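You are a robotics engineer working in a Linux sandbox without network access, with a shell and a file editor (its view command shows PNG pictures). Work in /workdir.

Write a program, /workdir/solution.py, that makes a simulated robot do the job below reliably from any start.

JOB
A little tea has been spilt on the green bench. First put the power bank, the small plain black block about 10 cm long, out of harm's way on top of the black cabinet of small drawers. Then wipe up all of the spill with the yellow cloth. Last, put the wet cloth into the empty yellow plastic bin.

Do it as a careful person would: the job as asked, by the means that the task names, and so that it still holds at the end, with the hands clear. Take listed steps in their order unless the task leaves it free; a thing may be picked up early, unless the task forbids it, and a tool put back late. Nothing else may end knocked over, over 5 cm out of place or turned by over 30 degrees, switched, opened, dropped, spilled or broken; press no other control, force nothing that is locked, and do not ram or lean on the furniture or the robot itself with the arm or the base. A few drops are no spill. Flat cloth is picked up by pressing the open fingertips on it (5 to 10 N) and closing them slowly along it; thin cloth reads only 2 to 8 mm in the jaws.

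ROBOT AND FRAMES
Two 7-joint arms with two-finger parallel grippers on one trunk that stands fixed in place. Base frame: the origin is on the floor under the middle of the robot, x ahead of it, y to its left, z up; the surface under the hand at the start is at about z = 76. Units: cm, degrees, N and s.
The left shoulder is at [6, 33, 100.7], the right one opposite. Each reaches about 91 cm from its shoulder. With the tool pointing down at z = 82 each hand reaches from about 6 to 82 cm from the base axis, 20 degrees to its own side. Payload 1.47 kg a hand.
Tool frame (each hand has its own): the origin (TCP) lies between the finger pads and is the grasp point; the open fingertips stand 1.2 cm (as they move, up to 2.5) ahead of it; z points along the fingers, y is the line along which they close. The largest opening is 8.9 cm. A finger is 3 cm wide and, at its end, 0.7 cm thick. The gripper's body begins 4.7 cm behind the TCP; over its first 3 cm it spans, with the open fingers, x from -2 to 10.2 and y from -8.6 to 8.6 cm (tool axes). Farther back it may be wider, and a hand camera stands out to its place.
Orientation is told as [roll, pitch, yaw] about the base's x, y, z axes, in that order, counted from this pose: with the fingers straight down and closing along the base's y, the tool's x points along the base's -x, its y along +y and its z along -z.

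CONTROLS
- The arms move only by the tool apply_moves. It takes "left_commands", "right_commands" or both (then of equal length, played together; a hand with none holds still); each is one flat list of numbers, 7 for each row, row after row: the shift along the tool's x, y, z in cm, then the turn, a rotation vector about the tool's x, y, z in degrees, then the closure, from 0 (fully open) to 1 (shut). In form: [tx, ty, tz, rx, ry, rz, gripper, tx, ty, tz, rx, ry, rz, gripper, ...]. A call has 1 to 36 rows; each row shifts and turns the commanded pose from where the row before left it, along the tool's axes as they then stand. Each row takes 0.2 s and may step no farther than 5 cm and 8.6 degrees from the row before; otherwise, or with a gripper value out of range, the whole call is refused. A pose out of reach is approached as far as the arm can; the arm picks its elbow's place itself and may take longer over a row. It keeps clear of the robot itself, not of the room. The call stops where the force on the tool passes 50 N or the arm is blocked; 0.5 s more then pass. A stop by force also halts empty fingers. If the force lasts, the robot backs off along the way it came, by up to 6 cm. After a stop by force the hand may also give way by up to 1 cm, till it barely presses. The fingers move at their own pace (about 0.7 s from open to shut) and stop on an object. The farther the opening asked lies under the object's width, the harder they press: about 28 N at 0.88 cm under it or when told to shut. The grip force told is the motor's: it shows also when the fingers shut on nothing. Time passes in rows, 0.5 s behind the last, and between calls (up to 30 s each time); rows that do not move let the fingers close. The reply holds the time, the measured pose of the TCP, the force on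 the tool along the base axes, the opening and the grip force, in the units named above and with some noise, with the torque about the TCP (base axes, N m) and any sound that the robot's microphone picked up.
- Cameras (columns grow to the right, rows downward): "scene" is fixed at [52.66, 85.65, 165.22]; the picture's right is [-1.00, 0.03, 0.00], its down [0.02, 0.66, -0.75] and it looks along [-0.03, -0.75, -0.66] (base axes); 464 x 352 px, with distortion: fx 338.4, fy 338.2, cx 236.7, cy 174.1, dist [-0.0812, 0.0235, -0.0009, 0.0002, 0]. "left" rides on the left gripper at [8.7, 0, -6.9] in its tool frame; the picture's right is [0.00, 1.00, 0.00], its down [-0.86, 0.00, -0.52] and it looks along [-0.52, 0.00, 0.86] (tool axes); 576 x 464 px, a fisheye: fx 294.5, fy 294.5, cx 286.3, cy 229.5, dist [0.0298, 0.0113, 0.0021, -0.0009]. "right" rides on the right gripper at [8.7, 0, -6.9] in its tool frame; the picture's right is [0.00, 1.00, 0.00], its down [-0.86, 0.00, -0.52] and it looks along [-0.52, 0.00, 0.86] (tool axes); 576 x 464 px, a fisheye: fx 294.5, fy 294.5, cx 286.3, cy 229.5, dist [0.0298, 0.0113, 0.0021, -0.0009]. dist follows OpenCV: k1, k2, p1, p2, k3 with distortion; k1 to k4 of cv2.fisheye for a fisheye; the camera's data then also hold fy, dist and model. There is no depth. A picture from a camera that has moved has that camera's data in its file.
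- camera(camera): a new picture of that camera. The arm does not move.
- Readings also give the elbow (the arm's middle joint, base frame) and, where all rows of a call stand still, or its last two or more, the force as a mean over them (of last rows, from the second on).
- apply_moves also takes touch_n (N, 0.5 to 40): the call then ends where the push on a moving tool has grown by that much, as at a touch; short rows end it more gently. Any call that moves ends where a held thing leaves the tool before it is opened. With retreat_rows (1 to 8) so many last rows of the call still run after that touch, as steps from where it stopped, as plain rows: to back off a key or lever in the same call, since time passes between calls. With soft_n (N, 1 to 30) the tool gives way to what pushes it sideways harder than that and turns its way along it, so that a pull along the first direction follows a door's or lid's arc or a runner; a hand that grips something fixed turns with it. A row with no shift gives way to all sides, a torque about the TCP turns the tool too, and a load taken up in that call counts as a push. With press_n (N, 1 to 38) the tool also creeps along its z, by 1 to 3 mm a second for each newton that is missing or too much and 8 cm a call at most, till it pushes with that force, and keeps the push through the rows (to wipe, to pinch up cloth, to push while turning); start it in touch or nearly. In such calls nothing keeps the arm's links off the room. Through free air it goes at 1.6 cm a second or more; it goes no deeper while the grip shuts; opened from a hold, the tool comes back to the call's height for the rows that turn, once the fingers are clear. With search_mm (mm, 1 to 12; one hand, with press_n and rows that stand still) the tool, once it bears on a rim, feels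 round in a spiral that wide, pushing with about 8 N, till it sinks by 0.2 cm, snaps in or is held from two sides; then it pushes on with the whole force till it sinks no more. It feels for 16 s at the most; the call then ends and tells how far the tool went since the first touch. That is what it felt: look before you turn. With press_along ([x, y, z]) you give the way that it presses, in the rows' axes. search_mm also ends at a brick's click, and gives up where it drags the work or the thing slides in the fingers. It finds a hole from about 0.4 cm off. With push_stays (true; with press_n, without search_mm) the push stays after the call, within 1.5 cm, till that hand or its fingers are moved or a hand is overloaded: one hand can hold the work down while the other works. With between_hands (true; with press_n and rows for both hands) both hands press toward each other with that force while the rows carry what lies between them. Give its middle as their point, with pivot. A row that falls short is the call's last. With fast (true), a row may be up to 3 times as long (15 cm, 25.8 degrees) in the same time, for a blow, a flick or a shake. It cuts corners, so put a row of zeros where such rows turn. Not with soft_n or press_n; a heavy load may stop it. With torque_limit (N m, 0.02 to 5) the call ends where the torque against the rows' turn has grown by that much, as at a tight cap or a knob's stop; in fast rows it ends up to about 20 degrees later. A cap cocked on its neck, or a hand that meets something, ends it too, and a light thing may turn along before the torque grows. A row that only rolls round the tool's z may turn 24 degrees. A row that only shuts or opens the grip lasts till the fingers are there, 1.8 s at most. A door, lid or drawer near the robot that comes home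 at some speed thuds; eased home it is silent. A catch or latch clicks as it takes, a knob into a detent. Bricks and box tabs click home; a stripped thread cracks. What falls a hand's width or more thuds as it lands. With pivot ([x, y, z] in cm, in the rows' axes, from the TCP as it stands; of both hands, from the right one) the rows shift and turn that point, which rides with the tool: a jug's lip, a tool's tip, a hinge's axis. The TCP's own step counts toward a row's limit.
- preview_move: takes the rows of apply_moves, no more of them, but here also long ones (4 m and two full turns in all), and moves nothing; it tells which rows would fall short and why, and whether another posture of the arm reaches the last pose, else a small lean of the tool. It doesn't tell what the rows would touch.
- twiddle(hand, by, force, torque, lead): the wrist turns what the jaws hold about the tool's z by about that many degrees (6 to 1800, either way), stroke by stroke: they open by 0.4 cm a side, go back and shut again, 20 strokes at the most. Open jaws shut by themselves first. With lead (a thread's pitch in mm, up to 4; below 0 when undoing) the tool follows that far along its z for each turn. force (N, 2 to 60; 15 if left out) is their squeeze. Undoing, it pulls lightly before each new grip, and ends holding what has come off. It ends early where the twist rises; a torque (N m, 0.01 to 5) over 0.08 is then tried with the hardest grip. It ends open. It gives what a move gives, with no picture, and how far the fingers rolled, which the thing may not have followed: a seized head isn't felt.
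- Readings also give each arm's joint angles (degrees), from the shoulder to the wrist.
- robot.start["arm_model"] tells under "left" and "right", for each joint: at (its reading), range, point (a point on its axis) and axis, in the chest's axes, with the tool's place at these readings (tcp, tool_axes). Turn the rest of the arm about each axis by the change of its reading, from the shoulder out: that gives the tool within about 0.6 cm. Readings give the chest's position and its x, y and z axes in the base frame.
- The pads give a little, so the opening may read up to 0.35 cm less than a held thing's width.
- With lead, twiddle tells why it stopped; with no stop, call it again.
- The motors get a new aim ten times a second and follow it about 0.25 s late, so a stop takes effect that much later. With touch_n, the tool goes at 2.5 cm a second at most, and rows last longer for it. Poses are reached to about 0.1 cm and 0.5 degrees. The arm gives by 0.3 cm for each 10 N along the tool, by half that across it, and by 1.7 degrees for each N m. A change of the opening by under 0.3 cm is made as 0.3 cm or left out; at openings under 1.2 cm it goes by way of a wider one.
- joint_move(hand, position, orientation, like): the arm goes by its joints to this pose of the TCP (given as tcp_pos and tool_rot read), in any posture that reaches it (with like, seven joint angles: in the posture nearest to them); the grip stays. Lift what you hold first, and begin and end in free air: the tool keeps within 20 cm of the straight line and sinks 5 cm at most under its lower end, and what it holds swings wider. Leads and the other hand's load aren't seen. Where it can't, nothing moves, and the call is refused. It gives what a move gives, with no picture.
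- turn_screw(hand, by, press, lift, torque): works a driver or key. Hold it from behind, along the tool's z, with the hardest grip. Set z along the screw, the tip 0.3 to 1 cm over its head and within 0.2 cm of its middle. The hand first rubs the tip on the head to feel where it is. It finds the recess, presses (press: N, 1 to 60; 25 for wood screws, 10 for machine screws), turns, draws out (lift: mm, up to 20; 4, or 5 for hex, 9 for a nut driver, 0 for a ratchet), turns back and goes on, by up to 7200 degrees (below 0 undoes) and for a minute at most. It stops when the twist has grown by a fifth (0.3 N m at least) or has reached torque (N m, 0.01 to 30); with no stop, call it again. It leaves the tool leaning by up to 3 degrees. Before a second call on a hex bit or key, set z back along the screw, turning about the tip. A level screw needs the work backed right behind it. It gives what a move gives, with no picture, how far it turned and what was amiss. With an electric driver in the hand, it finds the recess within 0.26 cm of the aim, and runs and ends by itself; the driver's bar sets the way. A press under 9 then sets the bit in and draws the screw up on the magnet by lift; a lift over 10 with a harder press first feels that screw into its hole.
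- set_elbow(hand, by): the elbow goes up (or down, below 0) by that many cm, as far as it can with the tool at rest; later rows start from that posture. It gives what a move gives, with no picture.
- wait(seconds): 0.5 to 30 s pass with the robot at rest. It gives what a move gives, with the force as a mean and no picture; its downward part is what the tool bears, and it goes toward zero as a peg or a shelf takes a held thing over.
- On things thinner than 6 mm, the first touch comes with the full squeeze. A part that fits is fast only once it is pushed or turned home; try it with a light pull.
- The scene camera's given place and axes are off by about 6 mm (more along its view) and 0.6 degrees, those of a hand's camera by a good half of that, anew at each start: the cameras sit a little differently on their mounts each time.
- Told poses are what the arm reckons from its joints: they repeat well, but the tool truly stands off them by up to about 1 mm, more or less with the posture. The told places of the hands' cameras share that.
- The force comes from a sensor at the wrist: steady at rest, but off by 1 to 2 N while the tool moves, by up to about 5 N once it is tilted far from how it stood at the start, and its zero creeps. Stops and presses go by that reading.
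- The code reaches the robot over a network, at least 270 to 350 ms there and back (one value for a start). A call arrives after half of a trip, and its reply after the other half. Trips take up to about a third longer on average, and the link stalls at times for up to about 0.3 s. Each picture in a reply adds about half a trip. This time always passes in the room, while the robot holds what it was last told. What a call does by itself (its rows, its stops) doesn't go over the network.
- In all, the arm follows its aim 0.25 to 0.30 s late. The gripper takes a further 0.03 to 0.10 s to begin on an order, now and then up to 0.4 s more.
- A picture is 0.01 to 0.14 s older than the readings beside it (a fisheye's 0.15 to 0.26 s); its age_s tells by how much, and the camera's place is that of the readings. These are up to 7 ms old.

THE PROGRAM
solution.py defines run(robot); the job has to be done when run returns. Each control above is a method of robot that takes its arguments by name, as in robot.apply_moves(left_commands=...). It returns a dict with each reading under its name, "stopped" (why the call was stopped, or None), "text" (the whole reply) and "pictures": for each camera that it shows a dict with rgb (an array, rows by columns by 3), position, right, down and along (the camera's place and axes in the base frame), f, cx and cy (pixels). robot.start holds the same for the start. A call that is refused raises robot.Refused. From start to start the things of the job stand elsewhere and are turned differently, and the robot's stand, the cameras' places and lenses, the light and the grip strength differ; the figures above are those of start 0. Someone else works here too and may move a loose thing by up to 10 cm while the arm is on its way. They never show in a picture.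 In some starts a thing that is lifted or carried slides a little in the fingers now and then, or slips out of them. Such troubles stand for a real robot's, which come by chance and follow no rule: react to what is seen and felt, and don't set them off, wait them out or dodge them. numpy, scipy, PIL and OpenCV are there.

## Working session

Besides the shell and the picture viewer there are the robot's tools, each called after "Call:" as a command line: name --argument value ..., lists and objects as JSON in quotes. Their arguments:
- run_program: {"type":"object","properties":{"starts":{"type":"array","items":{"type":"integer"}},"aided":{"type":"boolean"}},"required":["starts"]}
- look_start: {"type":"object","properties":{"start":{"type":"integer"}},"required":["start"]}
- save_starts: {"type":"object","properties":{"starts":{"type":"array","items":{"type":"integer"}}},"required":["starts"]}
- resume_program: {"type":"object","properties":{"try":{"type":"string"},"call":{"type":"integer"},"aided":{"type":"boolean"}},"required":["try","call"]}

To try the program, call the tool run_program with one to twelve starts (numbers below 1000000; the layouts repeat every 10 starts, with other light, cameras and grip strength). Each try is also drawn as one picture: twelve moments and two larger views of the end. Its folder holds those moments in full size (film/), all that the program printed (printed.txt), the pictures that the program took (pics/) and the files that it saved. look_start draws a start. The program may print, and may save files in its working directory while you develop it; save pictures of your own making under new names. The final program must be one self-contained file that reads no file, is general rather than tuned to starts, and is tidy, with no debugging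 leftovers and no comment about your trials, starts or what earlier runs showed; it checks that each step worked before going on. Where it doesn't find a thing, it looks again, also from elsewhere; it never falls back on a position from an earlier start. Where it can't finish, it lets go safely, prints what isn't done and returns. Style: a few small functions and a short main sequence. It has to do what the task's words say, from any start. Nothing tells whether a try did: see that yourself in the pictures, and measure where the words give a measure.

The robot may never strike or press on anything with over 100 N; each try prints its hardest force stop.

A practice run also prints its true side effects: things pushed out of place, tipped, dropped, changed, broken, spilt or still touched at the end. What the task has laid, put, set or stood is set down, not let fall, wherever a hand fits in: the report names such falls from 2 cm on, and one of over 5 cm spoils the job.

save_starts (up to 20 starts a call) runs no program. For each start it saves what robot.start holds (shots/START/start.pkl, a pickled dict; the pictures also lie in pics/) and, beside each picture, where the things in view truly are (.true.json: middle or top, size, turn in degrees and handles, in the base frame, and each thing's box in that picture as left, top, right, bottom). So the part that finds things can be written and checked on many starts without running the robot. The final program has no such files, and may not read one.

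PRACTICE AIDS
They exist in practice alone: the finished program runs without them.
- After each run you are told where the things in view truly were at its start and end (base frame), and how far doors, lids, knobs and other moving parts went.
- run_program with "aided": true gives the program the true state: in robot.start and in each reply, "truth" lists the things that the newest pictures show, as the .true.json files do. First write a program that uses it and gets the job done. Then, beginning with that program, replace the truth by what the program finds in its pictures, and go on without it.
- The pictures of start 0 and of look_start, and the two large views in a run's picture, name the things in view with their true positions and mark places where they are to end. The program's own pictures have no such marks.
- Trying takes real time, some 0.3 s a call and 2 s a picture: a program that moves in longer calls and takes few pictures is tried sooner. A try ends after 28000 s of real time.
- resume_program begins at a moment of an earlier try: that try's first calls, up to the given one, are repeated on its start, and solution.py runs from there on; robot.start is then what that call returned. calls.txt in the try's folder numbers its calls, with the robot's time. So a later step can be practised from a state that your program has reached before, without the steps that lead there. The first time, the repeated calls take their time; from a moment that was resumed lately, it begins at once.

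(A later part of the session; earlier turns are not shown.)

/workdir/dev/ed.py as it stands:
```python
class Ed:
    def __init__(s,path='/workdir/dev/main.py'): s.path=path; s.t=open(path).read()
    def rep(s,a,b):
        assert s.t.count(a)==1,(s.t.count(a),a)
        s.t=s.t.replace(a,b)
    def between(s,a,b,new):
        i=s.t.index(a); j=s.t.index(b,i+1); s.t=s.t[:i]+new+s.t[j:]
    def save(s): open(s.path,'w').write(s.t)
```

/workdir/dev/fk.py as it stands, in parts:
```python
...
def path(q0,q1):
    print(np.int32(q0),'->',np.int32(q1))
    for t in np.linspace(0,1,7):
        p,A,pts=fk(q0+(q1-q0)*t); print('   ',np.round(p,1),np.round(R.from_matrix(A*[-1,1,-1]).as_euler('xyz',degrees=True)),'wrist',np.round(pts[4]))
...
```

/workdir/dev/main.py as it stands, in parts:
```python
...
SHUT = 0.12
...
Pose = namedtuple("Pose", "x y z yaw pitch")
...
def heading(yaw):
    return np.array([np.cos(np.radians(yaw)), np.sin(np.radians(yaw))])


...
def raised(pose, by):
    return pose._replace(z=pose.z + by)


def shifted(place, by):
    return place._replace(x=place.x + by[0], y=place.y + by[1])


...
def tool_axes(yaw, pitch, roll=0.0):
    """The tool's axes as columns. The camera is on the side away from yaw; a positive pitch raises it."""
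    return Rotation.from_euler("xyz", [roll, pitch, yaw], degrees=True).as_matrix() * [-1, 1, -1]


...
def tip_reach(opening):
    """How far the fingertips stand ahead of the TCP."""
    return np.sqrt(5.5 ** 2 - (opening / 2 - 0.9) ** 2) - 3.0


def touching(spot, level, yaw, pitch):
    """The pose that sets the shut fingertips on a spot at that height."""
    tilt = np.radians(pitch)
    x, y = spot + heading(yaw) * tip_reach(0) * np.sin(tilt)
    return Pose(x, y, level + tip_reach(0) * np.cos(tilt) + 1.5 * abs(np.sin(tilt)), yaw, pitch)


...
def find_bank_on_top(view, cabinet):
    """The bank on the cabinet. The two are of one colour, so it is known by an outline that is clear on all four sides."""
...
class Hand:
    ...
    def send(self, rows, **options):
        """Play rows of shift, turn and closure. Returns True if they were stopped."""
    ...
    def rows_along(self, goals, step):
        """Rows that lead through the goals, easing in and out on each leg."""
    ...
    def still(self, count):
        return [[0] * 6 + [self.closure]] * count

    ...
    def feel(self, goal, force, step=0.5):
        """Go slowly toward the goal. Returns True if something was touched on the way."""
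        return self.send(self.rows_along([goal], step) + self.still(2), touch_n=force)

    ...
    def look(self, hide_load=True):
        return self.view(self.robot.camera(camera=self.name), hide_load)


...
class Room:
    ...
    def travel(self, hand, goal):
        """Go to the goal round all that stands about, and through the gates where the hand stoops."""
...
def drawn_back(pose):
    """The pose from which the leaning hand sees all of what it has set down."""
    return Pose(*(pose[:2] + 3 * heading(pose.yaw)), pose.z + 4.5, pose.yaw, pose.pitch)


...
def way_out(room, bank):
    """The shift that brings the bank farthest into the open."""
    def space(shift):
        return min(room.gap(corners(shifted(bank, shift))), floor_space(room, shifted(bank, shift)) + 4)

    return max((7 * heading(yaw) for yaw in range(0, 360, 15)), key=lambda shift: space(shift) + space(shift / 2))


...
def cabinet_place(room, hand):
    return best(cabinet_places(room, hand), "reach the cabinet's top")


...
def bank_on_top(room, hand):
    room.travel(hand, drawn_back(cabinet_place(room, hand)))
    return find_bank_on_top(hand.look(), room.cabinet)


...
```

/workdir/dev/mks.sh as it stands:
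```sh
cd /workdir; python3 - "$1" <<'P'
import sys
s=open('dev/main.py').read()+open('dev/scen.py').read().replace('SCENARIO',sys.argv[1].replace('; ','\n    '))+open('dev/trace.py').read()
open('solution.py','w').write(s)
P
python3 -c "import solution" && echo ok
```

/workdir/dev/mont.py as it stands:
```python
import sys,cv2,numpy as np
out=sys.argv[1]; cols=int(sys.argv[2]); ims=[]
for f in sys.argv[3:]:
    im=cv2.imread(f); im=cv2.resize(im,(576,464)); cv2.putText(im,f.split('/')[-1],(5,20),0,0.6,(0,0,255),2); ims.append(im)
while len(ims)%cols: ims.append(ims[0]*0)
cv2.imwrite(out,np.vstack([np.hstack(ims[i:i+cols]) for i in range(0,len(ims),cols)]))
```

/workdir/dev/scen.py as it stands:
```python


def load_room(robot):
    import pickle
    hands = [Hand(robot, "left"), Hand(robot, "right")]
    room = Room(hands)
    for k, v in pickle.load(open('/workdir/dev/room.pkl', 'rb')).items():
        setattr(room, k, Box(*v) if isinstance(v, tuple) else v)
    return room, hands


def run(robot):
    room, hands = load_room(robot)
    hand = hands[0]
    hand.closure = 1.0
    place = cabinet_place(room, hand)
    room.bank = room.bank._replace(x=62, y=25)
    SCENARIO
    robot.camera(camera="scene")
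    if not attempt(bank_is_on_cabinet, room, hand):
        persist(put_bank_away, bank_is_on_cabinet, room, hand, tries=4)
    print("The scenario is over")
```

```bash
cd /workdir; d=$(ls -d runs/* | tail -1); echo $d; cut -c1-190 $d/trace.txt
```

```text
runs/021_start30
   best ["reach the cabinet's top"] -> Pose(82.14 3.85 108.82 165.4 52.0)
1 t89 l n14  [76.73, 5.37, 112.36] [-0.1, 51.9, 165.5] o 5.0 F [0.0, 0.0, -2.5] j [14, 24, 8, 82, -23, 22, 24]  
2 t91 l n3  [76.67, 5.34, 109.86] [0.3, 51.9, 165.4] o 5.0 F [0.1, -0.5, -2.6] j [14, 25, 7, 86, -24, 18, 25]  
3 t94 l n7  [76.68, 5.32, 109.87] [0.3, 52.1, 165.4] o 7.84 F [0.2, -0.1, -0.9] j [14, 25, 7, 86, -24, 17, 25]  
4 t95 l n4  [76.7, 5.37, 112.88] [0.3, 52.0, 165.9] o 7.84 F [0.2, -0.4, -1.1] j [14, 24, 8, 82, -23, 22, 23]  
5 camera scene 
   best ["reach the cabinet's top"] -> Pose(82.14 3.85 108.82 165.4 52.0)
6 t97 l n3  [79.18, 4.59, 113.31] [-0.2, 52.1, 165.2] o 7.84 F [0.3, 0.1, -0.6] j [15, 30, 9, 72, -22, 26, 21]  
7 camera left 
   find_bank_on_top  -> None
   best ["reach the cabinet's top"] -> Pose(82.14 3.85 108.82 165.4 52.0)
8 t100 l n4  [79.18, 4.59, 113.26] [-0.2, 52.1, 165.1] o 7.84 F [0.1, -0.3, -0.8] j [15, 30, 9, 72, -22, 26, 21]  
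9 t104 l n16  [54.03, 33.97, 118.12] [0.1, 35.1, 180.0] o 7.84 F [0.1, -0.4, -0.5] j [0, -24, -1, 119, 0, 49, -1]  
10 camera left 
   fit_bin  -> Box(60.44 -2.05 -53.3 )
   find_bin  -> Box(60.44 -2.05 -53.3 )
   find_bank  -> None
11 t108 l n8  [50.01, 17.95, 117.97] [-0.2, 34.7, 179.8] o 7.84 F [0.3, -0.2, -0.5] j [1, -26, 17, 120, -4, 52, 21]  
12 camera left 
   fit_bin  -> Box(60.50 -2.12 308.3 )
   find_bin  -> Box(60.50 -2.12 308.3 )
   find_bank  -> None
13 t111 l n7  [36.05, 14.02, 117.99] [-0.1, 20.1, 180.0] o 7.84 F [-0.2, -0.6, -0.2] j [6, -37, 21, 118, 4, 79, 25]  
14 camera left 
   fit_bin  -> Box(60.71 -2.29 308.3 )
   find_bin  -> Box(60.71 -2.29 308.3 )
   find_bank  -> None
15 t115 l n10  [52.03, -0.02, 118.01] [0.0, 35.1, -179.6] o 7.84 F [0.1, -0.6, -0.2] j [-3, -2, 45, 96, -24, 61, 50]  
16 camera left 
   fit_bin  -> Box(60.37 -2.13 308.0 )
   find_bin  -> Box(60.37 -2.13 308.0 )
   find_bank  -> None
17 t120 l n14  [54.2, 34.05, 117.95] [-0.1, 35.1, 179.9] o 7.84 F [0.5, -0.7, -0.3] j [-4, -23, 2, 119, 3, 49, -3]  
18 camera left 
   fit_bin  -> Box(60.30 -1.88 308.0 )
   find_bin  -> Box(60.30 -1.88 308.0 )
   find_bank  -> None
19 t126 l n20  [39.92, 20.06, 118.07] [-0.1, 10.1, -90.4] o 7.84 F [-0.1, -0.2, 0.0] j [-24, -20, 38, 96, 2, 101, 102]  
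20 camera left 
   fit_bin  -> None
   fit_bin  -> None
   find_bin  -> None
   find_bank  -> None
21 t135 l n35  [40.06, 4.03, 118.05] [0.0, 10.5, 90.3] o 7.84 F [0.0, 0.3, 0.0] j [14, -8, 18, 92, 11, 90, -56]  
22 camera left 
   fit_bin  -> Box(61.50 -2.18 307.7 )
   find_bin  -> Box(61.50 -2.18 307.7 )
   find_bank  -> None
23 t141 l n19  [47.96, -14.08, 117.94] [-0.5, 24.8, 179.6] o 7.84 F [0.5, -0.1, 0.0] j [40, 26, 26, 54, -33, 89, 59]  
24 camera left 
   fit_bin  -> Box(60.69 -1.98 307.7 )
   find_bin  -> Box(60.69 -1.98 307.7 )
   find_bank  -> None
trouble: the power bank is nowhere to be seen
25 t144 l n4 {'touch_n': 10} [47.96, -14.03, 118.85] [-0.1, 25.1, 179.8] o 7.84 F [-0.2, 0.2, -0.1] j [40, 27, 26, 52, -34, 90, 59]  
   best ["reach the cabinet's top"] -> Pose(82.14 3.85 108.82 165.4 52.0)
26 t147 l n15  [79.31, 4.4, 113.21] [0.1, 52.0, 165.3] o 7.84 F [0.4, -0.3, -0.7] j [6, 33, 22, 71, -34, 28, 27]  
27 camera left 
   find_bank_on_top  -> None
   best ["reach the cabinet's top"] -> Pose(82.14 3.85 108.82 165.4 52.0)
28 t150 l n4  [79.3, 4.39, 113.2] [0.1, 52.0, 165.3] o 7.84 F [0.3, -0.2, -0.6] j [6, 33, 22, 71, -34, 28, 27]  
29 t154 l n16  [54.06, 34.05, 118.0] [0.3, 35.0, 179.9] o 7.84 F [0.4, -0.7, -0.4] j [-17, -24, 12, 119, 10, 50, -9]  
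30 camera left 
   fit_bin  -> Box(60.50 -2.12 307.3 )
   find_bin  -> Box(60.50 -2.12 307.3 )
   find_bank  -> None
31 t158 l n8  [50.05, 18.0, 117.99] [0.3, 35.0, -179.5] o 7.84 F [0.0, -0.2, -0.5] j [-15, -30, 29, 120, 7, 52, 13]  
32 camera left 
   fit_bin  -> Box(60.30 -1.98 308.3 )
   find_bin  -> Box(60.30 -1.98 308.3 )
   find_bank  -> None
33 t161 l n7  [35.99, 13.99, 118.04] [-0.4, 19.9, 179.5] o 7.84 F [-0.5, -0.1, -0.3] j [-8, -41, 28, 117, 12, 81, 16]  
34 camera left 
   fit_bin  -> Box(60.73 -2.32 308.3 )
   find_bin  -> Box(60.73 -2.32 308.3 )
   find_bank  -> None
35 t165 l n10  [52.13, 0.06, 118.03] [0.0, 34.7, -179.6] o 7.84 F [-0.2, -0.5, -0.3] j [-37, -9, 75, 96, -14, 59, 44]  
36 camera left 
   fit_bin  -> Box(60.44 -2.13 308.0 )
   find_bin  -> Box(60.44 -2.13 308.0 )
   find_bank  -> None
37 t170 l n14  [54.06, 34.02, 117.95] [0.2, 35.1, -179.8] o 7.84 F [0.2, -0.9, -0.1] j [-21, -25, 15, 119, 12, 50, -10]  
38 camera left 
   fit_bin  -> Box(60.51 -2.01 307.7 )
   find_bin  -> Box(60.51 -2.01 307.7 )
   find_bank  -> None
39 t176 l n19  [39.95, 20.09, 117.97] [0.2, 10.0, -90.3] o 7.84 F [0.3, -0.3, 0.2] j [-46, -30, 49, 96, 13, 103, 91]  
40 camera left 
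   fit_bin  -> None
   fit_bin  -> None
   find_bin  -> None
   find_bank  -> None
41 t185 l n35  [39.97, 3.98, 117.94] [0.0, 9.9, 90.1] o 7.84 F [-0.2, 0.2, 0.1] j [1, -9, 30, 92, 13, 90, -57]  
42 camera left 
   fit_bin  -> Box(61.46 -2.37 307.7 )
   find_bin  -> Box(61.46 -2.37 307.7 )
   find_bank  -> None
43 t191 l n19  [48.03, -13.99, 117.99] [0.2, 25.1, -180.0] o 7.84 F [0.3, -0.3, -0.4] j [32, 27, 40, 55, -40, 90, 62]  
44 camera left 
   fit_bin  -> Box(60.58 -2.03 307.3 )
   find_bin  -> Box(60.58 -2.03 307.3 )
   find_bank  -> None
trouble: the power bank is nowhere to be seen
45 t193 l n4 {'touch_n': 10} [48.02, -13.99, 119.0] [-0.1, 24.8, 179.8] o 7.84 F [-0.2, 0.1, -0.6] j [34, 29, 39, 50, -41, 93, 61]  
   best ["reach the cabinet's top"] -> Pose(82.14 3.85 108.82 165.4 52.0)
46 t197 l n15  [79.25, 4.7, 113.42] [-0.3, 52.1, 165.3] o 7.84 F [0.2, -0.4, -0.8] j [-1, 34, 34, 70, -44, 31, 32]  
47 camera left 
   find_bank_on_top  -> None
   best ["reach the cabinet's top"] -> Pose(82.14 3.85 108.82 165.4 52.0)
48 t200 l n4  [79.24, 4.7, 113.43] [-0.3, 52.1, 165.3] o 7.84 F [0.5, -0.2, -0.8] j [-1, 34, 34, 70, -44, 31, 32]  
49 t204 l n15  [53.92, 33.98, 117.97] [0.1, 35.1, -179.8] o 7.84 F [0.3, -0.6, -0.3] j [-30, -26, 22, 119, 17, 51, -14]  
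50 camera left 
   fit_bin  -> Box(60.51 -1.99 -52.3 )
   find_bin  -> Box(60.51 -1.99 -52.3 )
   find_bank  -> None
51 t208 l n8  [49.98, 18.01, 117.95] [0.1, 35.1, -179.9] o 7.84 F [0.1, -0.6, -0.7] j [-27, -35, 37, 120, 17, 54, 5]  
52 camera left 
   fit_bin  -> Box(60.50 -2.12 308.0 )
   find_bin  -> Box(60.50 -2.12 308.0 )
   find_bank  -> None
53 t211 l n7  [35.96, 14.05, 118.07] [-0.1, 19.9, 179.8] o 7.84 F [-0.1, 0.0, -0.2] j [-19, -46, 33, 117, 20, 83, 10]  
54 camera left 
   fit_bin  -> Box(60.79 -2.41 -51.1 )
   find_bin  -> Box(60.79 -2.41 -51.1 )
   find_bank  -> None
55 t215 l n10  [52.08, -0.04, 118.01] [0.1, 34.9, -179.7] o 7.84 F [0.1, -0.2, -0.1] j [-51, -26, 76, 96, 10, 58, 28]  
56 camera left 
   fit_bin  -> Box(60.43 -2.18 308.0 )
   find_bin  -> Box(60.43 -2.18 308.0 )
   find_bank  -> None
57 t220 l n14  [54.16, 34.06, 118.05] [0.1, 35.1, -179.9] o 7.84 F [-0.1, -0.1, -0.6] j [-32, -26, 24, 119, 19, 51, -15]  
58 camera left 
   fit_bin  -> Box(60.36 -1.85 307.0 )
   find_bin  -> Box(60.36 -1.85 307.0 )
   find_bank  -> None
59 t226 l n19  [39.92, 20.08, 117.93] [0.1, 10.3, -90.5] o 7.84 F [0.0, -0.2, 0.1] j [-60, -40, 52, 95, 21, 106, 82]  
60 camera left 
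   fit_bin  -> None
   fit_bin  -> None
   find_bin  -> None
   find_bank  -> None
61 t235 l n35  [40.08, 4.02, 118.01] [0.1, 10.3, 90.4] o 7.84 F [-0.3, 0.4, 0.2] j [-9, -10, 39, 91, 15, 91, -59]  
62 camera left 
   fit_bin  -> Box(61.53 -2.35 308.3 )
   find_bin  -> Box(61.53 -2.35 308.3 )
   find_bank  -> None
63 t240 l n19  [47.93, -14.05, 117.96] [-0.2, 24.9, 179.8] o 7.84 F [-0.1, -0.4, -0.3] j [29, 29, 46, 54, -44, 92, 63]  
64 camera left 
   fit_bin  -> Box(60.50 -2.12 307.7 )
   find_bin  -> Box(60.50 -2.12 307.7 )
   find_bank  -> None
trouble: the power bank is nowhere to be seen
65 t243 l n4 {'touch_n': 10} [47.97, -14.07, 118.93] [-0.2, 24.9, 179.8] o 7.84 F [-0.1, -0.5, -0.5] j [31, 31, 46, 50, -45, 94, 62]  
   best ["reach the cabinet's top"] -> Pose(82.14 3.85 108.82 165.4 52.0)
66 t247 l n15  [79.27, 4.56, 113.37] [0.4, 52.0, 165.6] o 7.84 F [-0.1, -0.2, -0.2] j [-5, 37, 41, 69, -50, 34, 34]  
67 camera left 
   find_bank_on_top  -> None
   best ["reach the cabinet's top"] -> Pose(82.14 3.85 108.82 165.4 52.0)
68 t250 l n4  [79.27, 4.56, 113.36] [0.4, 52.0, 165.5] o 7.84 F [0.0, -0.4, -0.1] j [-5, 37, 41, 69, -50, 34, 34]  
69 t254 l n16  [53.92, 33.95, 117.96] [-0.3, 35.1, 179.9] o 7.84 F [-0.2, -0.4, -0.1] j [-39, -28, 28, 119, 23, 52, -18]  
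70 camera left 
   fit_bin  -> Box(60.42 -2.03 306.7 )
   find_bin  -> Box(60.42 -2.03 306.7 )
   find_bank  -> None
71 t257 l n8  [49.98, 18.01, 118.04] [0.2, 34.9, -179.7] o 7.84 F [0.1, -0.2, -0.2] j [-36, -39, 42, 119, 25, 57, 0]  
72 camera left 
   fit_bin  -> Box(60.55 -2.14 -52.0 )
   find_bin  -> Box(60.55 -2.14 -52.0 )
   find_bank  -> None
73 t261 l n7  [36.02, 14.03, 117.94] [0.1, 20.4, 179.9] o 7.84 F [-0.2, 0.1, -0.1] j [-26, -50, 35, 117, 25, 85, 5]  
74 camera left 
   fit_bin  -> Box(60.77 -2.39 308.9 )
   find_bin  -> Box(60.77 -2.39 308.9 )
   find_bank  -> None
75 t265 l n10  [52.04, -0.03, 117.89] [-0.2, 34.7, 179.8] o 7.84 F [-0.1, 0.0, -0.6] j [-56, -36, 74, 96, 24, 61, 19]  
76 camera left 
   fit_bin  -> Box(60.45 -2.12 308.3 )
   find_bin  -> Box(60.45 -2.12 308.3 )
   find_bank  -> None
77 t270 l n14  [53.93, 34.04, 118.02] [0.2, 35.0, -179.9] o 7.84 F [-0.2, -0.6, -0.5] j [-44, -29, 31, 118, 27, 54, -20]  
78 camera left 
   fit_bin  -> Box(60.50 -2.01 307.7 )
   find_bin  -> Box(60.50 -2.01 307.7 )
   find_bank  -> None
79 t275 l n19  [40.01, 19.97, 117.9] [0.1, 10.3, -90.1] o 7.84 F [-0.3, -0.6, 0.4] j [-69, -47, 52, 94, 28, 110, 75]  
80 camera left 
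   fit_bin  -> None
   fit_bin  -> None
   find_bin  -> None
   find_bank  -> None
81 t284 l n35  [40.07, 4.02, 118.04] [0.1, 10.2, 90.3] o 7.84 F [-0.5, 0.4, -0.3] j [-18, -12, 46, 91, 17, 91, -61]  
82 camera left 
   fit_bin  -> Box(61.50 -2.30 308.0 )
   find_bin  -> Box(61.50 -2.30 308.0 )
   find_bank  -> None
83 t290 l n19  [47.9, -14.0, 118.04] [0.0, 25.3, 179.7] o 7.84 F [-0.1, -0.1, -0.2] j [27, 30, 51, 55, -47, 92, 64]  
84 camera left 
   fit_bin  -> Box(60.65 -2.11 307.7 )
   find_bin  -> Box(60.65 -2.11 307.7 )
   find_bank  -> None
trouble: the power bank is nowhere to be seen
85 t293 l n4 {'touch_n': 10} [47.92, -13.97, 119.03] [0.0, 25.3, 179.7] o 7.84 F [-0.3, -0.3, -0.3] j [29, 31, 50, 51, -48, 95, 63]  
   best ["reach the cabinet's top"] -> Pose(82.14 3.85 108.82 165.4 52.0)
86 t297 l n15  [79.11, 4.68, 113.18] [0.0, 51.7, 165.5] o 7.84 F [-0.2, -0.1, -0.7] j [-8, 38, 47, 69, -56, 36, 37]  
87 camera left 
   find_bank_on_top  -> None
```

```bash
cd /workdir; f=($(ls runs/021_start30/pics/*_left.png)); echo ${f[@]:0:6}; python3 dev/mont.py /tmp/m.png 2 ${f[1]} ${f[2]} ${f[3]} ${f[5]}
```

```text
runs/021_start30/pics/051_left.png runs/021_start30/pics/061_left.png runs/021_start30/pics/065_left.png runs/021_start30/pics/067_left.png runs/021_start30/pics/070_left.png runs/021_start30/pics/072_left.png
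```

View /tmp/m.png

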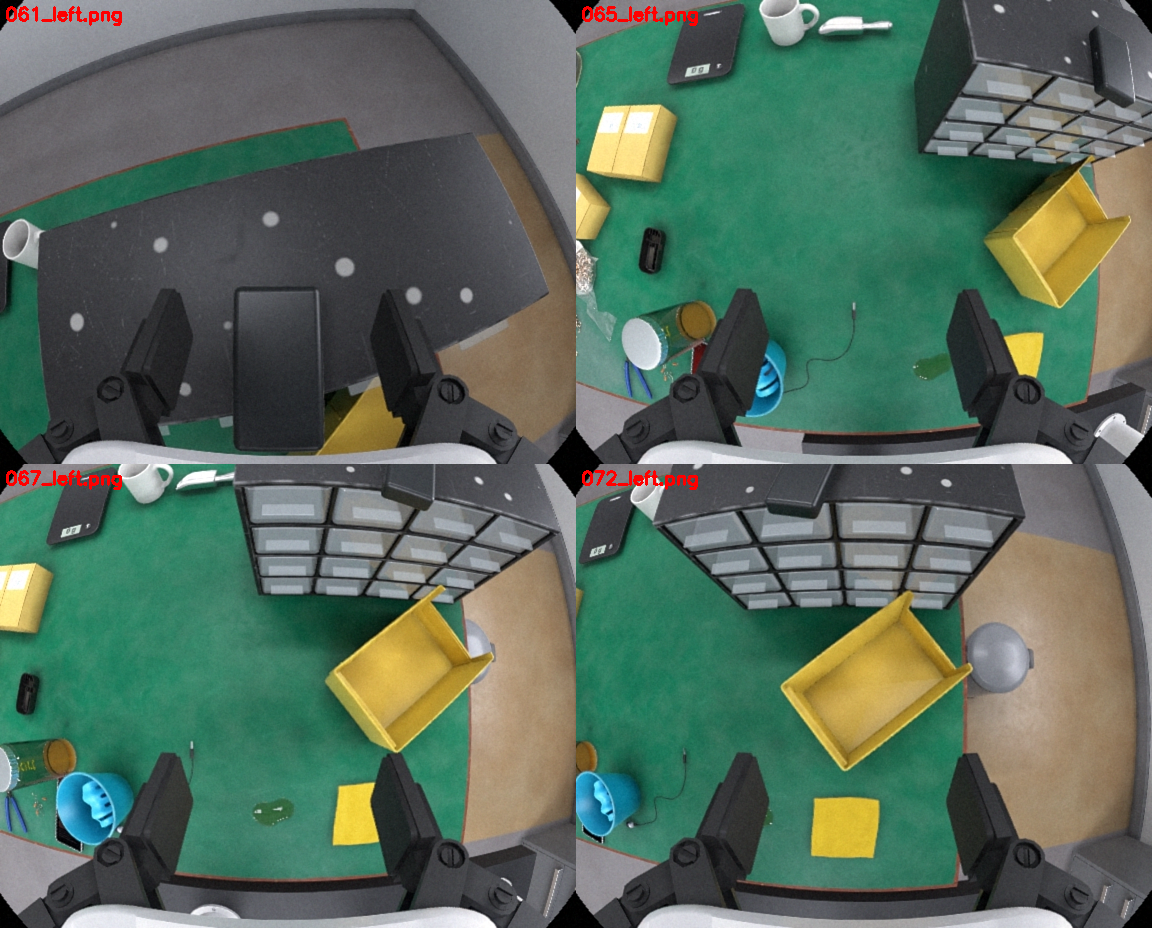

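```bash
cd /workdir/dev; cat > e22.py <<'E'
from ed import Ed
e=Ed()
e.between('def drawn_back(pose):','def cabinet_places','')
e.between('def bank_on_top(room, hand):','def bank_is_on_cabinet','''def bank_on_top(room, hand):
    """Look for the bank from above its place, then from nearer the cabinet's edge."""
    place = cabinet_place(room, hand)
    for back in (3, 8):
        room.travel(hand, shifted(raised(place, 4.5), back * heading(place.yaw)))
        bank = find_bank_on_top(hand.look(), room.cabinet)
        if bank:
            return bank
    return None


''')
e.save()
E
python3 e22.py; sed -i 's/    if not attempt(bank_is_on_cabinet, room, hand):/    with suppress(Trouble):\n      if not attempt(bank_is_on_cabinet, room, hand):/; s/tries=4/tries=3/' scen.py
cat > tr.sh <<'E'
cd /workdir; d=${1:-$(ls -d runs/* | tail -1)}; echo $d; grep -v "fit_bin\|find_bin\|camera\|reach the cab" $d/trace.txt | sed 's/the force on the tool changed by as much/TOUCH/; s/ j \[.*\] / /' | cut -c1-150 | head -${2:-70}
E
sh mks.sh 'hand.move(raised(place, 3.5)._replace(x=place.x - 5.5, y=place.y + 1.5)); hand.move(raised(hand.pose, -2.5)); hand.release(BANK_OPENING); hand.move(raised(hand.pose, 3))'
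```

```text
ok
```

Call:
resume_program --try "019_start30" --call 36

```text
start 30: the program ran to its end; ended at 124 s after 23 calls; force stops 0; side effects: none; picture: runs/022_start30/film.png
truly, at the start (base frame, cm): power bank middle [53.7, 35.0, 77.1], turned 107.0 degrees; parts cabinet top top [83.5, 3.0, 106.0], turned -90.0 degrees; microfibre cloth middle [34.4, 2.7, 76.3], its own corners [[28.5, 9.0, 76.5], [28.4, -2.6, 76.5], [39.9, -3.5, 76.3], [40.1, 8.2, 76.3]], 100% lying open; parts bin middle [60.7, -2.5, 82.2], turned 38.0 degrees
truly, at the end (base frame, cm): power bank middle [82.9, 3.7, 107.1], turned 166.0 degrees; parts cabinet top top [83.5, 3.0, 106.0], turned -90.0 degrees; microfibre cloth middle [34.4, 2.7, 76.3], its own corners [[28.5, 9.0, 76.5], [28.4, -2.6, 76.5], [39.9, -3.5, 76.3], [40.1, 8.2, 76.3]], 100% lying open; parts bin middle [60.7, -2.5, 82.2], turned 38.0 degrees; top second parts cabinet drawer middle [83.0, 7.8, 100.8], slid to 0.0 (shut 0.0, open 12.5); top third parts cabinet drawer middle [83.0, -1.9, 100.8], slid to 0.0 (shut 0.0, open 12.5); top left parts cabinet drawer middle [83.0, 17.5, 100.8], slid to 0.0 (shut 0.0, open 12.5); top right parts cabinet drawer middle [83.0, -11.6, 100.8], slid to 0.0 (shut 0.0, open 12.5); third right parts cabinet drawer middle [83.0, -11.6, 86.2], slid to 0.0 (shut 0.0, open 12.5); bottom third parts cabinet drawer middle [83.0, -1.9, 78.9], slid to 0.0 (shut 0.0, open 12.5); bottom right parts cabinet drawer middle [83.0, -11.6, 78.9], slid to 0.0 (shut 0.0, open 12.5)
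truly, parts that move: second left parts cabinet drawer slides from 0 (shut) to 125 (open) mm: 0 at the start, 0 to 0 on the way, 0 at the end; third left parts cabinet drawer slides from 0 (shut) to 125 (open) mm: 0 at the start, 0 to 0 on the way, 0 at the end; top left parts cabinet drawer slides from 0 (shut) to 125 (open) mm: 0 at the start, 0 to 0 on the way, 0 at the end; top second parts cabinet drawer slides from 0 (shut) to 125 (open) mm: 0 at the start, 0 to 0 on the way, 0 at the end; second second parts cabinet drawer slides from 0 (shut) to 125 (open) mm: 0 at the start, 0 to 0 on the way, 0 at the end; top third parts cabinet drawer slides from 0 (shut) to 125 (open) mm: 0 at the start, 0 to 0 on the way, 0 at the end; second third parts cabinet drawer slides from 0 (shut) to 125 (open) mm: 0 at the start, 0 to 0 on the way, 0 at the end; top right parts cabinet drawer slides from 0 (shut) to 125 (open) mm: 0 at the start, 0 to 0 on the way, 0 at the end
The scenario is over
```

```bash
sh /workdir/dev/tr.sh
```

```text
runs/022_start30
1 t89 l n14  [76.65, 5.33, 112.33] [-0.2, 51.9, 165.5] o 5.0 F [0.2, -0.3, -2.7]  
2 t91 l n3  [76.69, 5.33, 109.8] [0.5, 51.8, 165.5] o 5.0 F [-0.2, -0.5, -2.3]  
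3 t93 l n7  [76.68, 5.31, 109.9] [0.6, 51.9, 165.5] o 7.84 F [0.2, -0.4, -0.6]  
4 t95 l n4  [76.63, 5.36, 112.91] [-0.1, 52.2, 165.5] o 7.84 F [0.1, -0.6, -0.6]  
6 t97 l n3  [79.25, 4.58, 113.26] [0.0, 51.7, 165.6] o 7.84 F [0.2, 0.1, -0.6]  
   find_bank_on_top  -> None
8 t100 l n4  [74.48, 5.87, 113.38] [-0.2, 52.1, 165.4] o 7.84 F [0.5, -0.3, -0.7]  
   find_bank_on_top  -> Box(77.00 5.40 171.0 )
10 t103 l n4  [74.48, 5.86, 113.37] [-0.2, 52.1, 165.4] o 7.84 F [0.4, -0.4, -0.8]  
11 t104 l n4  [76.45, 5.47, 113.07] [-0.1, 52.0, 170.5] o 7.84 F [0.4, -0.4, -0.7]  
12 t107 l n10 {'touch_n': 4} [76.52, 5.53, 109.11] [-0.1, 52.0, 170.9] o 7.84 F [0.0, -1.1, -0.6]  
13 t110 l n7  [76.5, 5.5, 109.14] [0.0, 52.1, 171.0] o 5.0 F [1.1, -1.2, 2.3]  
14 t112 l n4  [76.5, 5.5, 109.14] [-0.1, 52.1, 171.0] o 5.0 F [0.9, -1.3, 2.3]  
15 t115 l n10  [82.17, 3.84, 110.25] [0.7, 52.0, 166.2] o 5.0 F [0.0, -0.4, -2.2]  
16 t117 l n12 {'touch_n': 5} [82.15, 3.89, 109.15] [0.0, 52.1, 165.4] o 5.0 F [0.0, -0.8, -0.2] TOUCH 
17 t120 l n7  [82.22, 3.78, 109.13] [0.0, 52.1, 165.4] o 7.84 F [0.1, -0.4, -0.5]  
18 t122 l n4  [82.18, 3.82, 111.62] [0.0, 52.1, 165.4] o 7.84 F [0.4, -0.7, -0.7]  
19 t123 l n4  [79.25, 4.62, 113.32] [0.0, 51.9, 165.3] o 7.84 F [0.0, -0.3, -0.6]  
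   find_bank_on_top  -> Box(82.40 4.00 165.0 )
The scenario is over
```

```bash
cd /workdir/dev; sh mks.sh 'hand.move(raised(hand.pose, 5)); hand.move(Pose(64, 19, 84, 270, 0)); set_down(hand, Pose(64, 19, 79, 270, 0)); hand.move(Pose(56, 22, 100, 270, 0)); hand.grip(0, 1); hand.move(Pose(56, 21, 100, 0, -15)); hand.move(Pose(57, 20, 79.3, 0, -15)); hand.move(Pose(67, 19, 79.3, 0, -15), step=0.8); hand.move(Pose(62, 20, 85, 0, -15), Pose(56, 20, 100, 0, -15))'
```

```text
ok
```

Call:
resume_program --try "019_start30" --call 14

```text
start 30: the program ran to its end; ended at 250 s after 80 calls; force stops 0; side effects: none; picture: runs/023_start30/film.png
truly, at the start (base frame, cm): power bank middle [53.7, 35.0, 77.1], turned 107.0 degrees; parts cabinet top top [83.5, 3.0, 106.0], turned -90.0 degrees; microfibre cloth middle [34.4, 2.7, 76.3], its own corners [[28.5, 9.0, 76.5], [28.4, -2.6, 76.5], [39.9, -3.5, 76.3], [40.1, 8.2, 76.3]], 100% lying open; parts bin middle [60.7, -2.5, 82.2], turned 38.0 degrees
truly, at the end (base frame, cm): power bank middle [83.3, 3.6, 107.1], turned -15.0 degrees; parts cabinet top top [83.5, 3.0, 106.0], turned -90.0 degrees; microfibre cloth middle [34.4, 2.7, 76.3], its own corners [[28.5, 9.0, 76.5], [28.4, -2.6, 76.5], [39.9, -3.5, 76.3], [40.1, 8.2, 76.3]], 100% lying open; parts bin middle [60.7, -2.5, 82.2], turned 38.0 degrees; top second parts cabinet drawer middle [83.0, 7.8, 100.8], slid to 0.0 (shut 0.0, open 12.5); top third parts cabinet drawer middle [83.0, -1.9, 100.8], slid to 0.0 (shut 0.0, open 12.5); top left parts cabinet drawer middle [83.0, 17.5, 100.8], slid to 0.0 (shut 0.0, open 12.5); top right parts cabinet drawer middle [83.0, -11.6, 100.8], slid to 0.0 (shut 0.0, open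 12.5); third right parts cabinet drawer middle [83.0, -11.6, 86.2], slid to 0.0 (shut 0.0, open 12.5); bottom third parts cabinet drawer middle [83.0, -1.9, 78.9], slid to 0.0 (shut 0.0, open 12.5); bottom right parts cabinet drawer middle [83.0, -11.6, 78.9], slid to 0.0 (shut 0.0, open 12.5)
truly, parts that move: top left parts cabinet drawer slides from 0 (shut) to 125 (open) mm: 0 at the start, 0 to 0 on the way, 0 at the end; top second parts cabinet drawer slides from 0 (shut) to 125 (open) mm: 0 at the start, 0 to 0 on the way, 0 at the end; second left parts cabinet drawer slides from 0 (shut) to 125 (open) mm: 0 at the start, 0 to 0 on the way, 0 at the end; top third parts cabinet drawer slides from 0 (shut) to 125 (open) mm: 0 at the start, 0 to 0 on the way, 0 at the end; second second parts cabinet drawer slides from 0 (shut) to 125 (open) mm: 0 at the start, 0 to 0 on the way, 0 at the end; third left parts cabinet drawer slides from 0 (shut) to 125 (open) mm: 0 at the start, 0 to 0 on the way, 0 at the end; bottom left parts cabinet drawer slides from 0 (shut) to 125 (open) mm: 0 at the start, 0 to 0 on the way, 0 at the end; bottom second parts cabinet drawer slides from 0 (shut) to 125 (open) mm: 0 at the start, 0 to 0 on the way, 0 at the end
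trouble: there is no room to take the power bank
The scenario is over
```

```bash
sh /workdir/dev/tr.sh
```

```text
runs/023_start30
1 t41 l n4  [53.97, 35.51, 83.98] [-0.1, -0.2, 105.5] o 5.0 F [-0.3, -0.6, -1.6]  
2 t48 l n32  [64.04, 18.96, 83.99] [-0.1, -0.1, -90.1] o 5.0 F [-0.2, 0.2, -1.5]  
3 t52 l n24 {'touch_n': 5} [64.0, 18.94, 78.93] [-0.1, -0.1, -90.1] o 5.0 F [-0.2, 0.0, -1.7] TOUCH 
4 t56 l n7  [63.98, 19.0, 78.93] [0.3, 0.2, -90.1] o 7.72 F [-0.2, -0.1, -0.3]  
5 t57 l n4  [64.03, 19.05, 81.43] [-0.1, -0.1, -90.1] o 7.72 F [0.0, -0.1, -0.5]  
6 t60 l n9  [56.01, 21.85, 100.01] [-0.1, 0.2, -89.6] o 7.72 F [-0.1, -0.2, 0.2]  
7 t62 l n4  [56.02, 21.83, 100.03] [-0.1, 0.1, -89.6] o 0.0 F [-0.2, -0.1, 0.1]  
8 t70 l n36  [55.95, 21.27, 99.91] [0.0, -12.1, 51.2] o 0.0 F [0.0, -0.4, -0.3]  
9 t74 l n16  [56.02, 21.14, 99.95] [0.0, -14.8, 0.0] o 0.0 F [-0.2, -0.6, 0.1]  
10 t76 l n9  [57.06, 19.98, 79.25] [0.0, -15.3, -0.4] o 0.0 F [-0.3, 0.1, -0.1]  
11 t80 l n15  [67.05, 19.02, 79.38] [0.1, -15.1, 0.0] o 0.0 F [-0.5, -0.5, -0.2]  
12 t83 l n11  [56.01, 20.04, 100.04] [0.1, -14.9, 0.1] o 0.0 F [-0.1, -0.4, 0.0]  
14 t86 l n4  [56.02, 20.04, 100.02] [0.1, -14.9, 0.1] o 7.76 F [0.0, -0.4, -0.1]  
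15 t94 l n36  [53.99, 34.01, 118.0] [-0.1, 35.0, 179.8] o 7.76 F [0.2, -0.6, -0.7]  
   find_bank  -> Box(71.62 19.51 90.0 )
trouble: there is no room to take the power bank
17 t97 l n4 {'touch_n': 10} [53.99, 34.0, 118.98] [-0.1, 34.9, 179.8] o 7.76 F [0.3, -0.6, -0.5]  
18 t101 l n16  [79.32, 4.67, 113.47] [0.5, 52.3, 166.0] o 7.76 F [0.3, -0.4, -0.7]  
   find_bank_on_top  -> None
20 t104 l n4  [74.39, 5.87, 113.36] [0.1, 51.9, 165.6] o 7.76 F [0.1, -0.5, -1.1]  
   find_bank_on_top  -> None
22 t108 l n4  [74.44, 5.88, 113.38] [0.1, 51.8, 165.2] o 0.0 F [0.0, -0.9, -1.0]  
23 t111 l n12  [49.91, 17.86, 117.96] [0.1, 35.0, -179.6] o 0.0 F [0.7, -0.6, -0.3]  
   find_bank  -> Box(71.44 19.66 90.0 )
   way_out  -> [-6.76148078  1.81173332]
   best ['take the power bank'] -> Pose(68.87 20.02 81.05 0.0 -30.0)
25 t121 l n36  [68.94, 20.07, 89.14] [0.0, -30.0, -0.2] o 0.0 F [0.4, -0.4, -0.6]  
26 t122 l n1  [68.96, 20.07, 89.11] [0.0, -30.0, -0.2] o 0.0 F [0.1, -0.6, -0.3]  
   find_bank  -> None
28 t130 l n36  [49.95, 17.95, 117.93] [-0.1, 35.0, 179.7] o 0.0 F [0.0, -0.3, -0.2]  
29 t131 l n1  [49.96, 17.94, 117.92] [-0.1, 35.0, 179.7] o 0.0 F [0.1, -0.5, -0.4]  
   find_bank  -> Box(71.44 19.61 90.0 )
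   way_out  -> [-6.76148078  1.81173332]
   best ['take the power bank'] -> Pose(68.88 19.98 81.05 0.0 -30.0)
31 t141 l n36  [68.83, 20.09, 89.08] [0.3, -30.1, 0.0] o 0.0 F [0.1, -0.6, -0.5]  
32 t142 l n1  [68.83, 20.09, 89.1] [0.3, -30.1, 0.0] o 0.0 F [0.2, -0.6, -0.4]  
33 t144 l n4  [68.95, 19.93, 84.05] [-0.1, -29.9, 0.2] o 0.0 F [0.1, -0.1, -0.1]  
34 t148 l n16 {'touch_n': 4} [68.83, 19.95, 80.08] [-0.2, -29.9, 0.3] o 0.0 F [0.2, -0.4, -0.2]  
35 t149 l n4 {'press_n': 10} [69.37, 19.91, 79.79] [0.0, -30.2, 0.3] o 0.0 F [-5.4, 0.8, 8.8]  
   way_out  -> [-6.76148078  1.81173332]
36 t153 l n12 {'press_n': 10} [65.03, 21.25, 79.73] [-0.7, -32.9, -0.3] o 0.0 F [12.8, -4.3, 21.6]  
37 t157 l n10 {'touch_n': 10} [64.0, 21.76, 84.76] [0.6, -30.2, -0.2] o 0.0 F [0.1, -0.7, -0.4]  
38 t159 l n4  [63.95, 21.82, 84.8] [0.6, -30.2, 0.2] o 7.8 F [0.2, -0.3, -0.5]  
39 t167 l n36  [50.05, 18.04, 117.96] [-0.1, 35.0, 179.5] o 7.8 F [-0.2, -0.6, -0.5]  
40 t168 l n1  [50.06, 18.04, 117.95] [-0.1, 34.9, 179.5] o 7.8 F [0.0, -0.7, -0.8]  
   find_bank  -> Box(65.71 27.47 90.0 )
   best ['take the power bank'] -> Pose(65.71 27.64 79.27 90.0 15.0)
42 t174 l n19  [65.67, 27.56, 87.3] [-0.2, 15.1, 90.1] o 7.8 F [-0.6, 0.3, -0.5]  
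   find_bank  -> Box(66.22 27.58 85.3 )
   best ['take the power bank'] -> Pose(66.23 27.75 79.27 85.3 15.0)
44 t176 l n3  [66.25, 27.84, 87.3] [0.5, 15.1, 85.4] o 7.8 F [-0.5, 0.6, 0.0]  
45 t178 l n4  [66.21, 27.78, 82.71] [-0.4, 14.9, 85.2] o 7.8 F [-0.2, 0.5, -0.1]  
46 t181 l n9 {'touch_n': 6} [66.2, 27.67, 79.32] [0.0, 15.2, 85.4] o 7.8 F [0.2, 0.1, -0.4]  
   find_bank  -> Box(66.22 28.11 86.1 )
48 t184 l n7  [66.24, 27.71, 79.32] [0.1, 15.2, 85.4] o 5.0 F [0.1, 0.9, -0.1]  
49 t186 l n4  [66.23, 27.71, 79.32] [0.1, 15.2, 85.4] o 5.0 F [0.5, 0.4, -0.1]  
   best ['lay the power bank down'] -> Pose(65.87 32.00 79.32 179.0 15.2)
50 t188 l n6  [66.25, 27.73, 84.31] [0.1, 15.2, 85.4] o 5.0 F [-0.1, 0.0, -1.9]  
51 t195 l n28  [65.81, 31.94, 84.31] [-0.1, 15.3, 179.0] o 5.0 F [0.1, -0.3, -1.4]  
52 t196 l n4  [65.89, 32.03, 80.8] [-0.2, 15.3, 179.0] o 5.0 F [-0.3, 0.0, -1.7]  
53 t199 l n12 {'touch_n': 5} [65.96, 32.02, 79.32] [0.0, 15.3, 179.0] o 5.0 F [-1.2, -0.4, -0.4] TOUCH 
54 t202 l n7  [65.94, 32.02, 79.31] [0.0, 15.4, 179.0] o 7.76 F [-0.3, -0.2, 0.1]  
55 t203 l n4  [65.92, 32.04, 81.82] [0.0, 15.4, 179.0] o 7.76 F [0.2, 0.0, -0.1]  
56 t207 l n8 {'touch_n': 10} [65.88, 32.03, 87.0] [0.0, 15.4, 179.0] o 7.76 F [-0.2, -0.2, -0.3]  
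57 t208 l n4  [65.88, 32.03, 86.98] [0.0, 15.4, 179.0] o 7.76 F [-0.1, -0.1, -0.4]  
58 t212 l n14  [54.12, 34.05, 118.0] [-0.1, 34.6, 179.8] o 7.76 F [0.1, 0.0, -0.3]  
   find_bank  -> Box(66.11 32.52 180.0 )
   best ['take the power bank'] -> Pose(65.60 32.52 78.82 180.0 52.0)
60 t215 l n5  [58.01, 32.58, 113.55] [0.4, 35.0, -179.9] o 7.76 F [-0.2, -0.2, -0.5]  
61 t217 l J [58.02, 32.56, 113.48] [0.1, 35.0, 179.8] o 7.76 F [0.1, -0.7, -0.4]  
```

```bash
cd /workdir; grep -h "press_n': 6" runs/019_start36/trace.txt | head -3 | cut -c1-130;  grep -h "press_n': 6" runs/019_start38/trace.txt | head -3 | cut -c1-130; cd dev; cat > e23.py <<'E'
from ed import Ed
e=Ed()
e.between('def touching(spot, level, yaw, pitch):','def block','''def touching(spot, level, yaw, pitch):
    """The pose that sets the lowest part of the shut fingertips on a spot at that height."""
    tip = tool_axes(yaw, pitch) @ [-np.sign(pitch), 0, tip_reach(0)]
    return Pose(*([*spot, level] - tip), yaw, pitch)


''')
e.rep('''    def grip(self, opening, rows=4, **options):''','''    def rub(self, path, force, step):
        """Come down on the first pose of a path, then slide along it, pressing straight down."""
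        press = dict(press_n=force, press_along=[float(c) for c in -tool_axes(*path[0][3:])[2]])
        self.feel(raised(path[0], -1.5), force=3, step=0.4)
        self.send(self.still(3), **press)
        for goal in path[1:]:
            if self.opening > SHUT or not self.loaded:
                self.send(self.rows_along([goal._replace(z=self.pose.z)], step), **press)

    def grip(self, opening, rows=4, **options):''')
e.rep('''    hand.feel(raised(path[0], -1.5), force=3, step=0.4)
    hand.send(hand.still(3), press_n=6)
    for goal in path[1:] + path[-2::-1]:
        if hand.opening > SHUT:
            hand.send(hand.rows_along([goal._replace(z=hand.pose.z)], step=1.0), press_n=6)
''','''    hand.rub(path + path[-2::-1], force=6, step=1.0)
''')
e.rep('''    hand.feel(raised(pose, -1.0), force=4, step=0.3)
    hand.send(hand.still(4), press_n=10)
    shift = way_out(room, room.bank)
    hand.send(hand.rows_along([shifted(hand.pose, shift)], step=0.6), press_n=10)
''','''    shift = way_out(room, room.bank)
    hand.rub([pose, shifted(pose, shift)], force=8, step=0.5)
''')
e.rep('(0, -15, 15, -30, 30), (0, 0.2))','(0, -15, 15, -30, 30), (0, 0.15))')
e.save()
E
python3 e23.py; sh mks.sh 'hand.grip(0, 1); room.bank = Box(71.6, 19.5, 90, BANK_SIZE); drag_bank_out(room, hand); hand.move(raised(hand.pose, 8)); return'
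```

```text
60 t156 l n3 {'press_n': 6} [31.27, 3.43, 79.46] [0.3, -15.0, -0.2] o 0.83 F [-0.9, -0.3, 3.2] j [48, 1, 2, 151, -34, 21, -98]  
61 t160 l n15 {'press_n': 6} [31.35, 17.33, 79.16] [-0.6, -15.3, 0.3] o 0.83 F [0.4, -3.7, 7.2] j [37, -15, -9, 171, -43, 13, -111
62 t161 l n2 {'press_n': 6} [32.32, 17.64, 79.13] [0.3, -14.5, -0.2] o 0.83 F [-3.6, -0.8, 6.5] j [38, -14, -11, 169, -41, 14, -11
57 t142 r n3 {'press_n': 6} [41.92, 12.11, 79.51] [-0.3, -0.2, 105.0] o 0.84 F [-0.6, 0.7, 4.5] j [-78, -55, 115, 98, 56, 63, 93] 
58 t146 r n12 {'press_n': 6} [30.83, 8.94, 79.02] [0.0, 0.1, 105.0] o 0.84 F [2.8, 0.9, 5.3] j [-55, -48, 109, 120, 57, 57, 96]  
59 t147 r n2 {'press_n': 6} [30.16, 10.23, 79.0] [0.2, 0.5, 104.9] o 0.84 F [1.4, -4.2, 7.4] j [-56, -49, 109, 117, 57, 58, 98]  
ok
```

Call:
resume_program --try "023_start30" --call 26

```text
start 30: the program ran to its end; ended at 116 s after 16 calls; force stops 0; side effects: none; picture: runs/024_start30/film.png
truly, at the start (base frame, cm): power bank middle [53.7, 35.0, 77.1], turned 107.0 degrees; parts cabinet top top [83.5, 3.0, 106.0], turned -90.0 degrees; microfibre cloth middle [34.4, 2.7, 76.3], its own corners [[28.5, 9.0, 76.5], [28.4, -2.6, 76.5], [39.9, -3.5, 76.3], [40.1, 8.2, 76.3]], 100% lying open; parts bin middle [60.7, -2.5, 82.2], turned 38.0 degrees
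truly, at the end (base frame, cm): power bank middle [64.1, 19.4, 77.1], turned -90.0 degrees; parts cabinet top top [83.5, 3.0, 106.0], turned -90.0 degrees; microfibre cloth middle [34.4, 2.7, 76.3], its own corners [[28.5, 9.0, 76.5], [28.4, -2.6, 76.5], [39.9, -3.5, 76.3], [40.1, 8.2, 76.3]], 100% lying open; parts bin middle [60.7, -2.5, 82.2], turned 38.0 degrees; third left parts cabinet drawer middle [83.0, 17.5, 86.2], slid to 0.0 (shut 0.0, open 12.5); earphone jack middle [46.6, 35.0, 76.3], turned -90.0 degrees; second second parts cabinet drawer middle [83.0, 7.8, 93.5], slid to 0.0 (shut 0.0, open 12.5); bottom left parts cabinet drawer middle [83.0, 17.5, 78.9], slid to 0.0 (shut 0.0, open 12.5); third second parts cabinet drawer middle [83.0, 7.8, 86.2], slid to 0.0 (shut 0.0, open 12.5); bottom second parts cabinet drawer middle [83.0, 7.8, 78.9], slid to 0.0 (shut 0.0, open 12.5); second third parts cabinet drawer middle [83.0, -1.9, 93.5], slid to 0.0 (shut 0.0, open 12.5); third third parts cabinet drawer middle [83.0, -1.9, 86.2], slid to 0.0 (shut 0.0, open 12.5); earphone cord middle [36.1, 41.2, 76.1]; bottom third parts cabinet drawer middle [83.0, -1.9, 78.9], slid to 0.0 (shut 0.0, open 12.5); teal scrap pail middle [36.4, 52.4, 81.3], turned -90.0 degrees; second right parts cabinet drawer middle [83.0, -11.6, 93.5], slid to 0.0 (shut 0.0, open 12.5)
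truly, parts that move: bottom third parts cabinet drawer slides from 0 (shut) to 125 (open) mm: 0 at the start, 0 to 0 on the way, 0 at the end; third right parts cabinet drawer slides from 0 (shut) to 125 (open) mm: 0 at the start, 0 to 0 on the way, 0 at the end; bottom right parts cabinet drawer slides from 0 (shut) to 125 (open) mm: 0 at the start, 0 to 0 on the way, 0 at the end; top left parts cabinet drawer slides from 0 (shut) to 125 (open) mm: 0 at the start, 0 to 0 on the way, 0 at the end; second left parts cabinet drawer slides from 0 (shut) to 125 (open) mm: 0 at the start, 0 to 0 on the way, 0 at the end; top second parts cabinet drawer slides from 0 (shut) to 125 (open) mm: 0 at the start, 0 to 0 on the way, 0 at the end; third left parts cabinet drawer slides from 0 (shut) to 125 (open) mm: 0 at the start, 0 to 0 on the way, 0 at the end; second second parts cabinet drawer slides from 0 (shut) to 125 (open) mm: 0 at the start, 0 to 0 on the way, 0 at the end
```

```bash
sh /workdir/dev/tr.sh
```

```text
runs/024_start30
1 t78 l n4  [56.02, 21.14, 99.95] [0.0, -14.8, 0.0] o 0.0 F [-0.3, -0.4, -0.2]  
2 t79 l n4  [56.02, 21.14, 99.94] [0.0, -14.8, 0.0] o 0.0 F [-0.4, -0.6, -0.1]  
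3 t87 l n36  [49.85, 18.03, 117.98] [-0.1, 35.2, 179.8] o 0.0 F [0.0, -0.6, 0.0]  
   find_bank  -> Box(63.61 19.82 90.0 )
   way_out  -> [-1.81173332  6.76148078]
   best ['take the power bank'] -> Pose(63.61 19.82 80.63 0.0 0.0)
5 t97 l n36  [63.62, 19.77, 88.73] [0.0, 0.2, 0.1] o 0.0 F [0.1, 0.0, 0.4]  
   find_bank  -> Box(64.84 19.02 90.0 )
   way_out  -> [-1.81173332  6.76148078]
   best ['take the power bank'] -> Pose(64.84 19.02 80.63 0.0 0.0)
7 t100 l n3  [64.84, 18.98, 88.55] [-0.3, -0.1, -0.4] o 0.0 F [-0.3, -0.1, 0.3]  
8 t102 l n4  [64.89, 19.03, 83.62] [0.4, -0.2, 0.1] o 0.0 F [-0.2, -0.3, -0.1]  
   way_out  -> [-1.81173332  6.76148078]
9 t105 l n14 {'touch_n': 3} [64.79, 19.13, 80.58] [0.0, 0.2, 0.2] o 0.0 F [-0.1, 0.3, 0.5] TOUCH 
10 t106 l n3 {'press_n': 8, 'press_along': [0.0, -0.0, 1.0]} [64.9, 19.11, 80.58] [0.0, 0.0, 0.2] o 0.0 F [-4.3, 1.5, 9.8]  
11 t110 l n14 {'press_n': 8, 'press_along': [0.0, -0.0, 1.0]} [62.9, 25.69, 79.69] [0.0, 0.1, -0.1] o 0.0 F [0.1, -0.1, 0.1]  
12 t114 l n10 {'touch_n': 10} [62.92, 25.73, 86.96] [0.0, 0.0, -0.1] o 0.0 F [-0.2, -0.2, -0.2]  
13 t116 l n5  [62.91, 25.74, 94.98] [0.0, 0.0, -0.1] o 0.0 F [0.0, -0.5, 0.1]  
```

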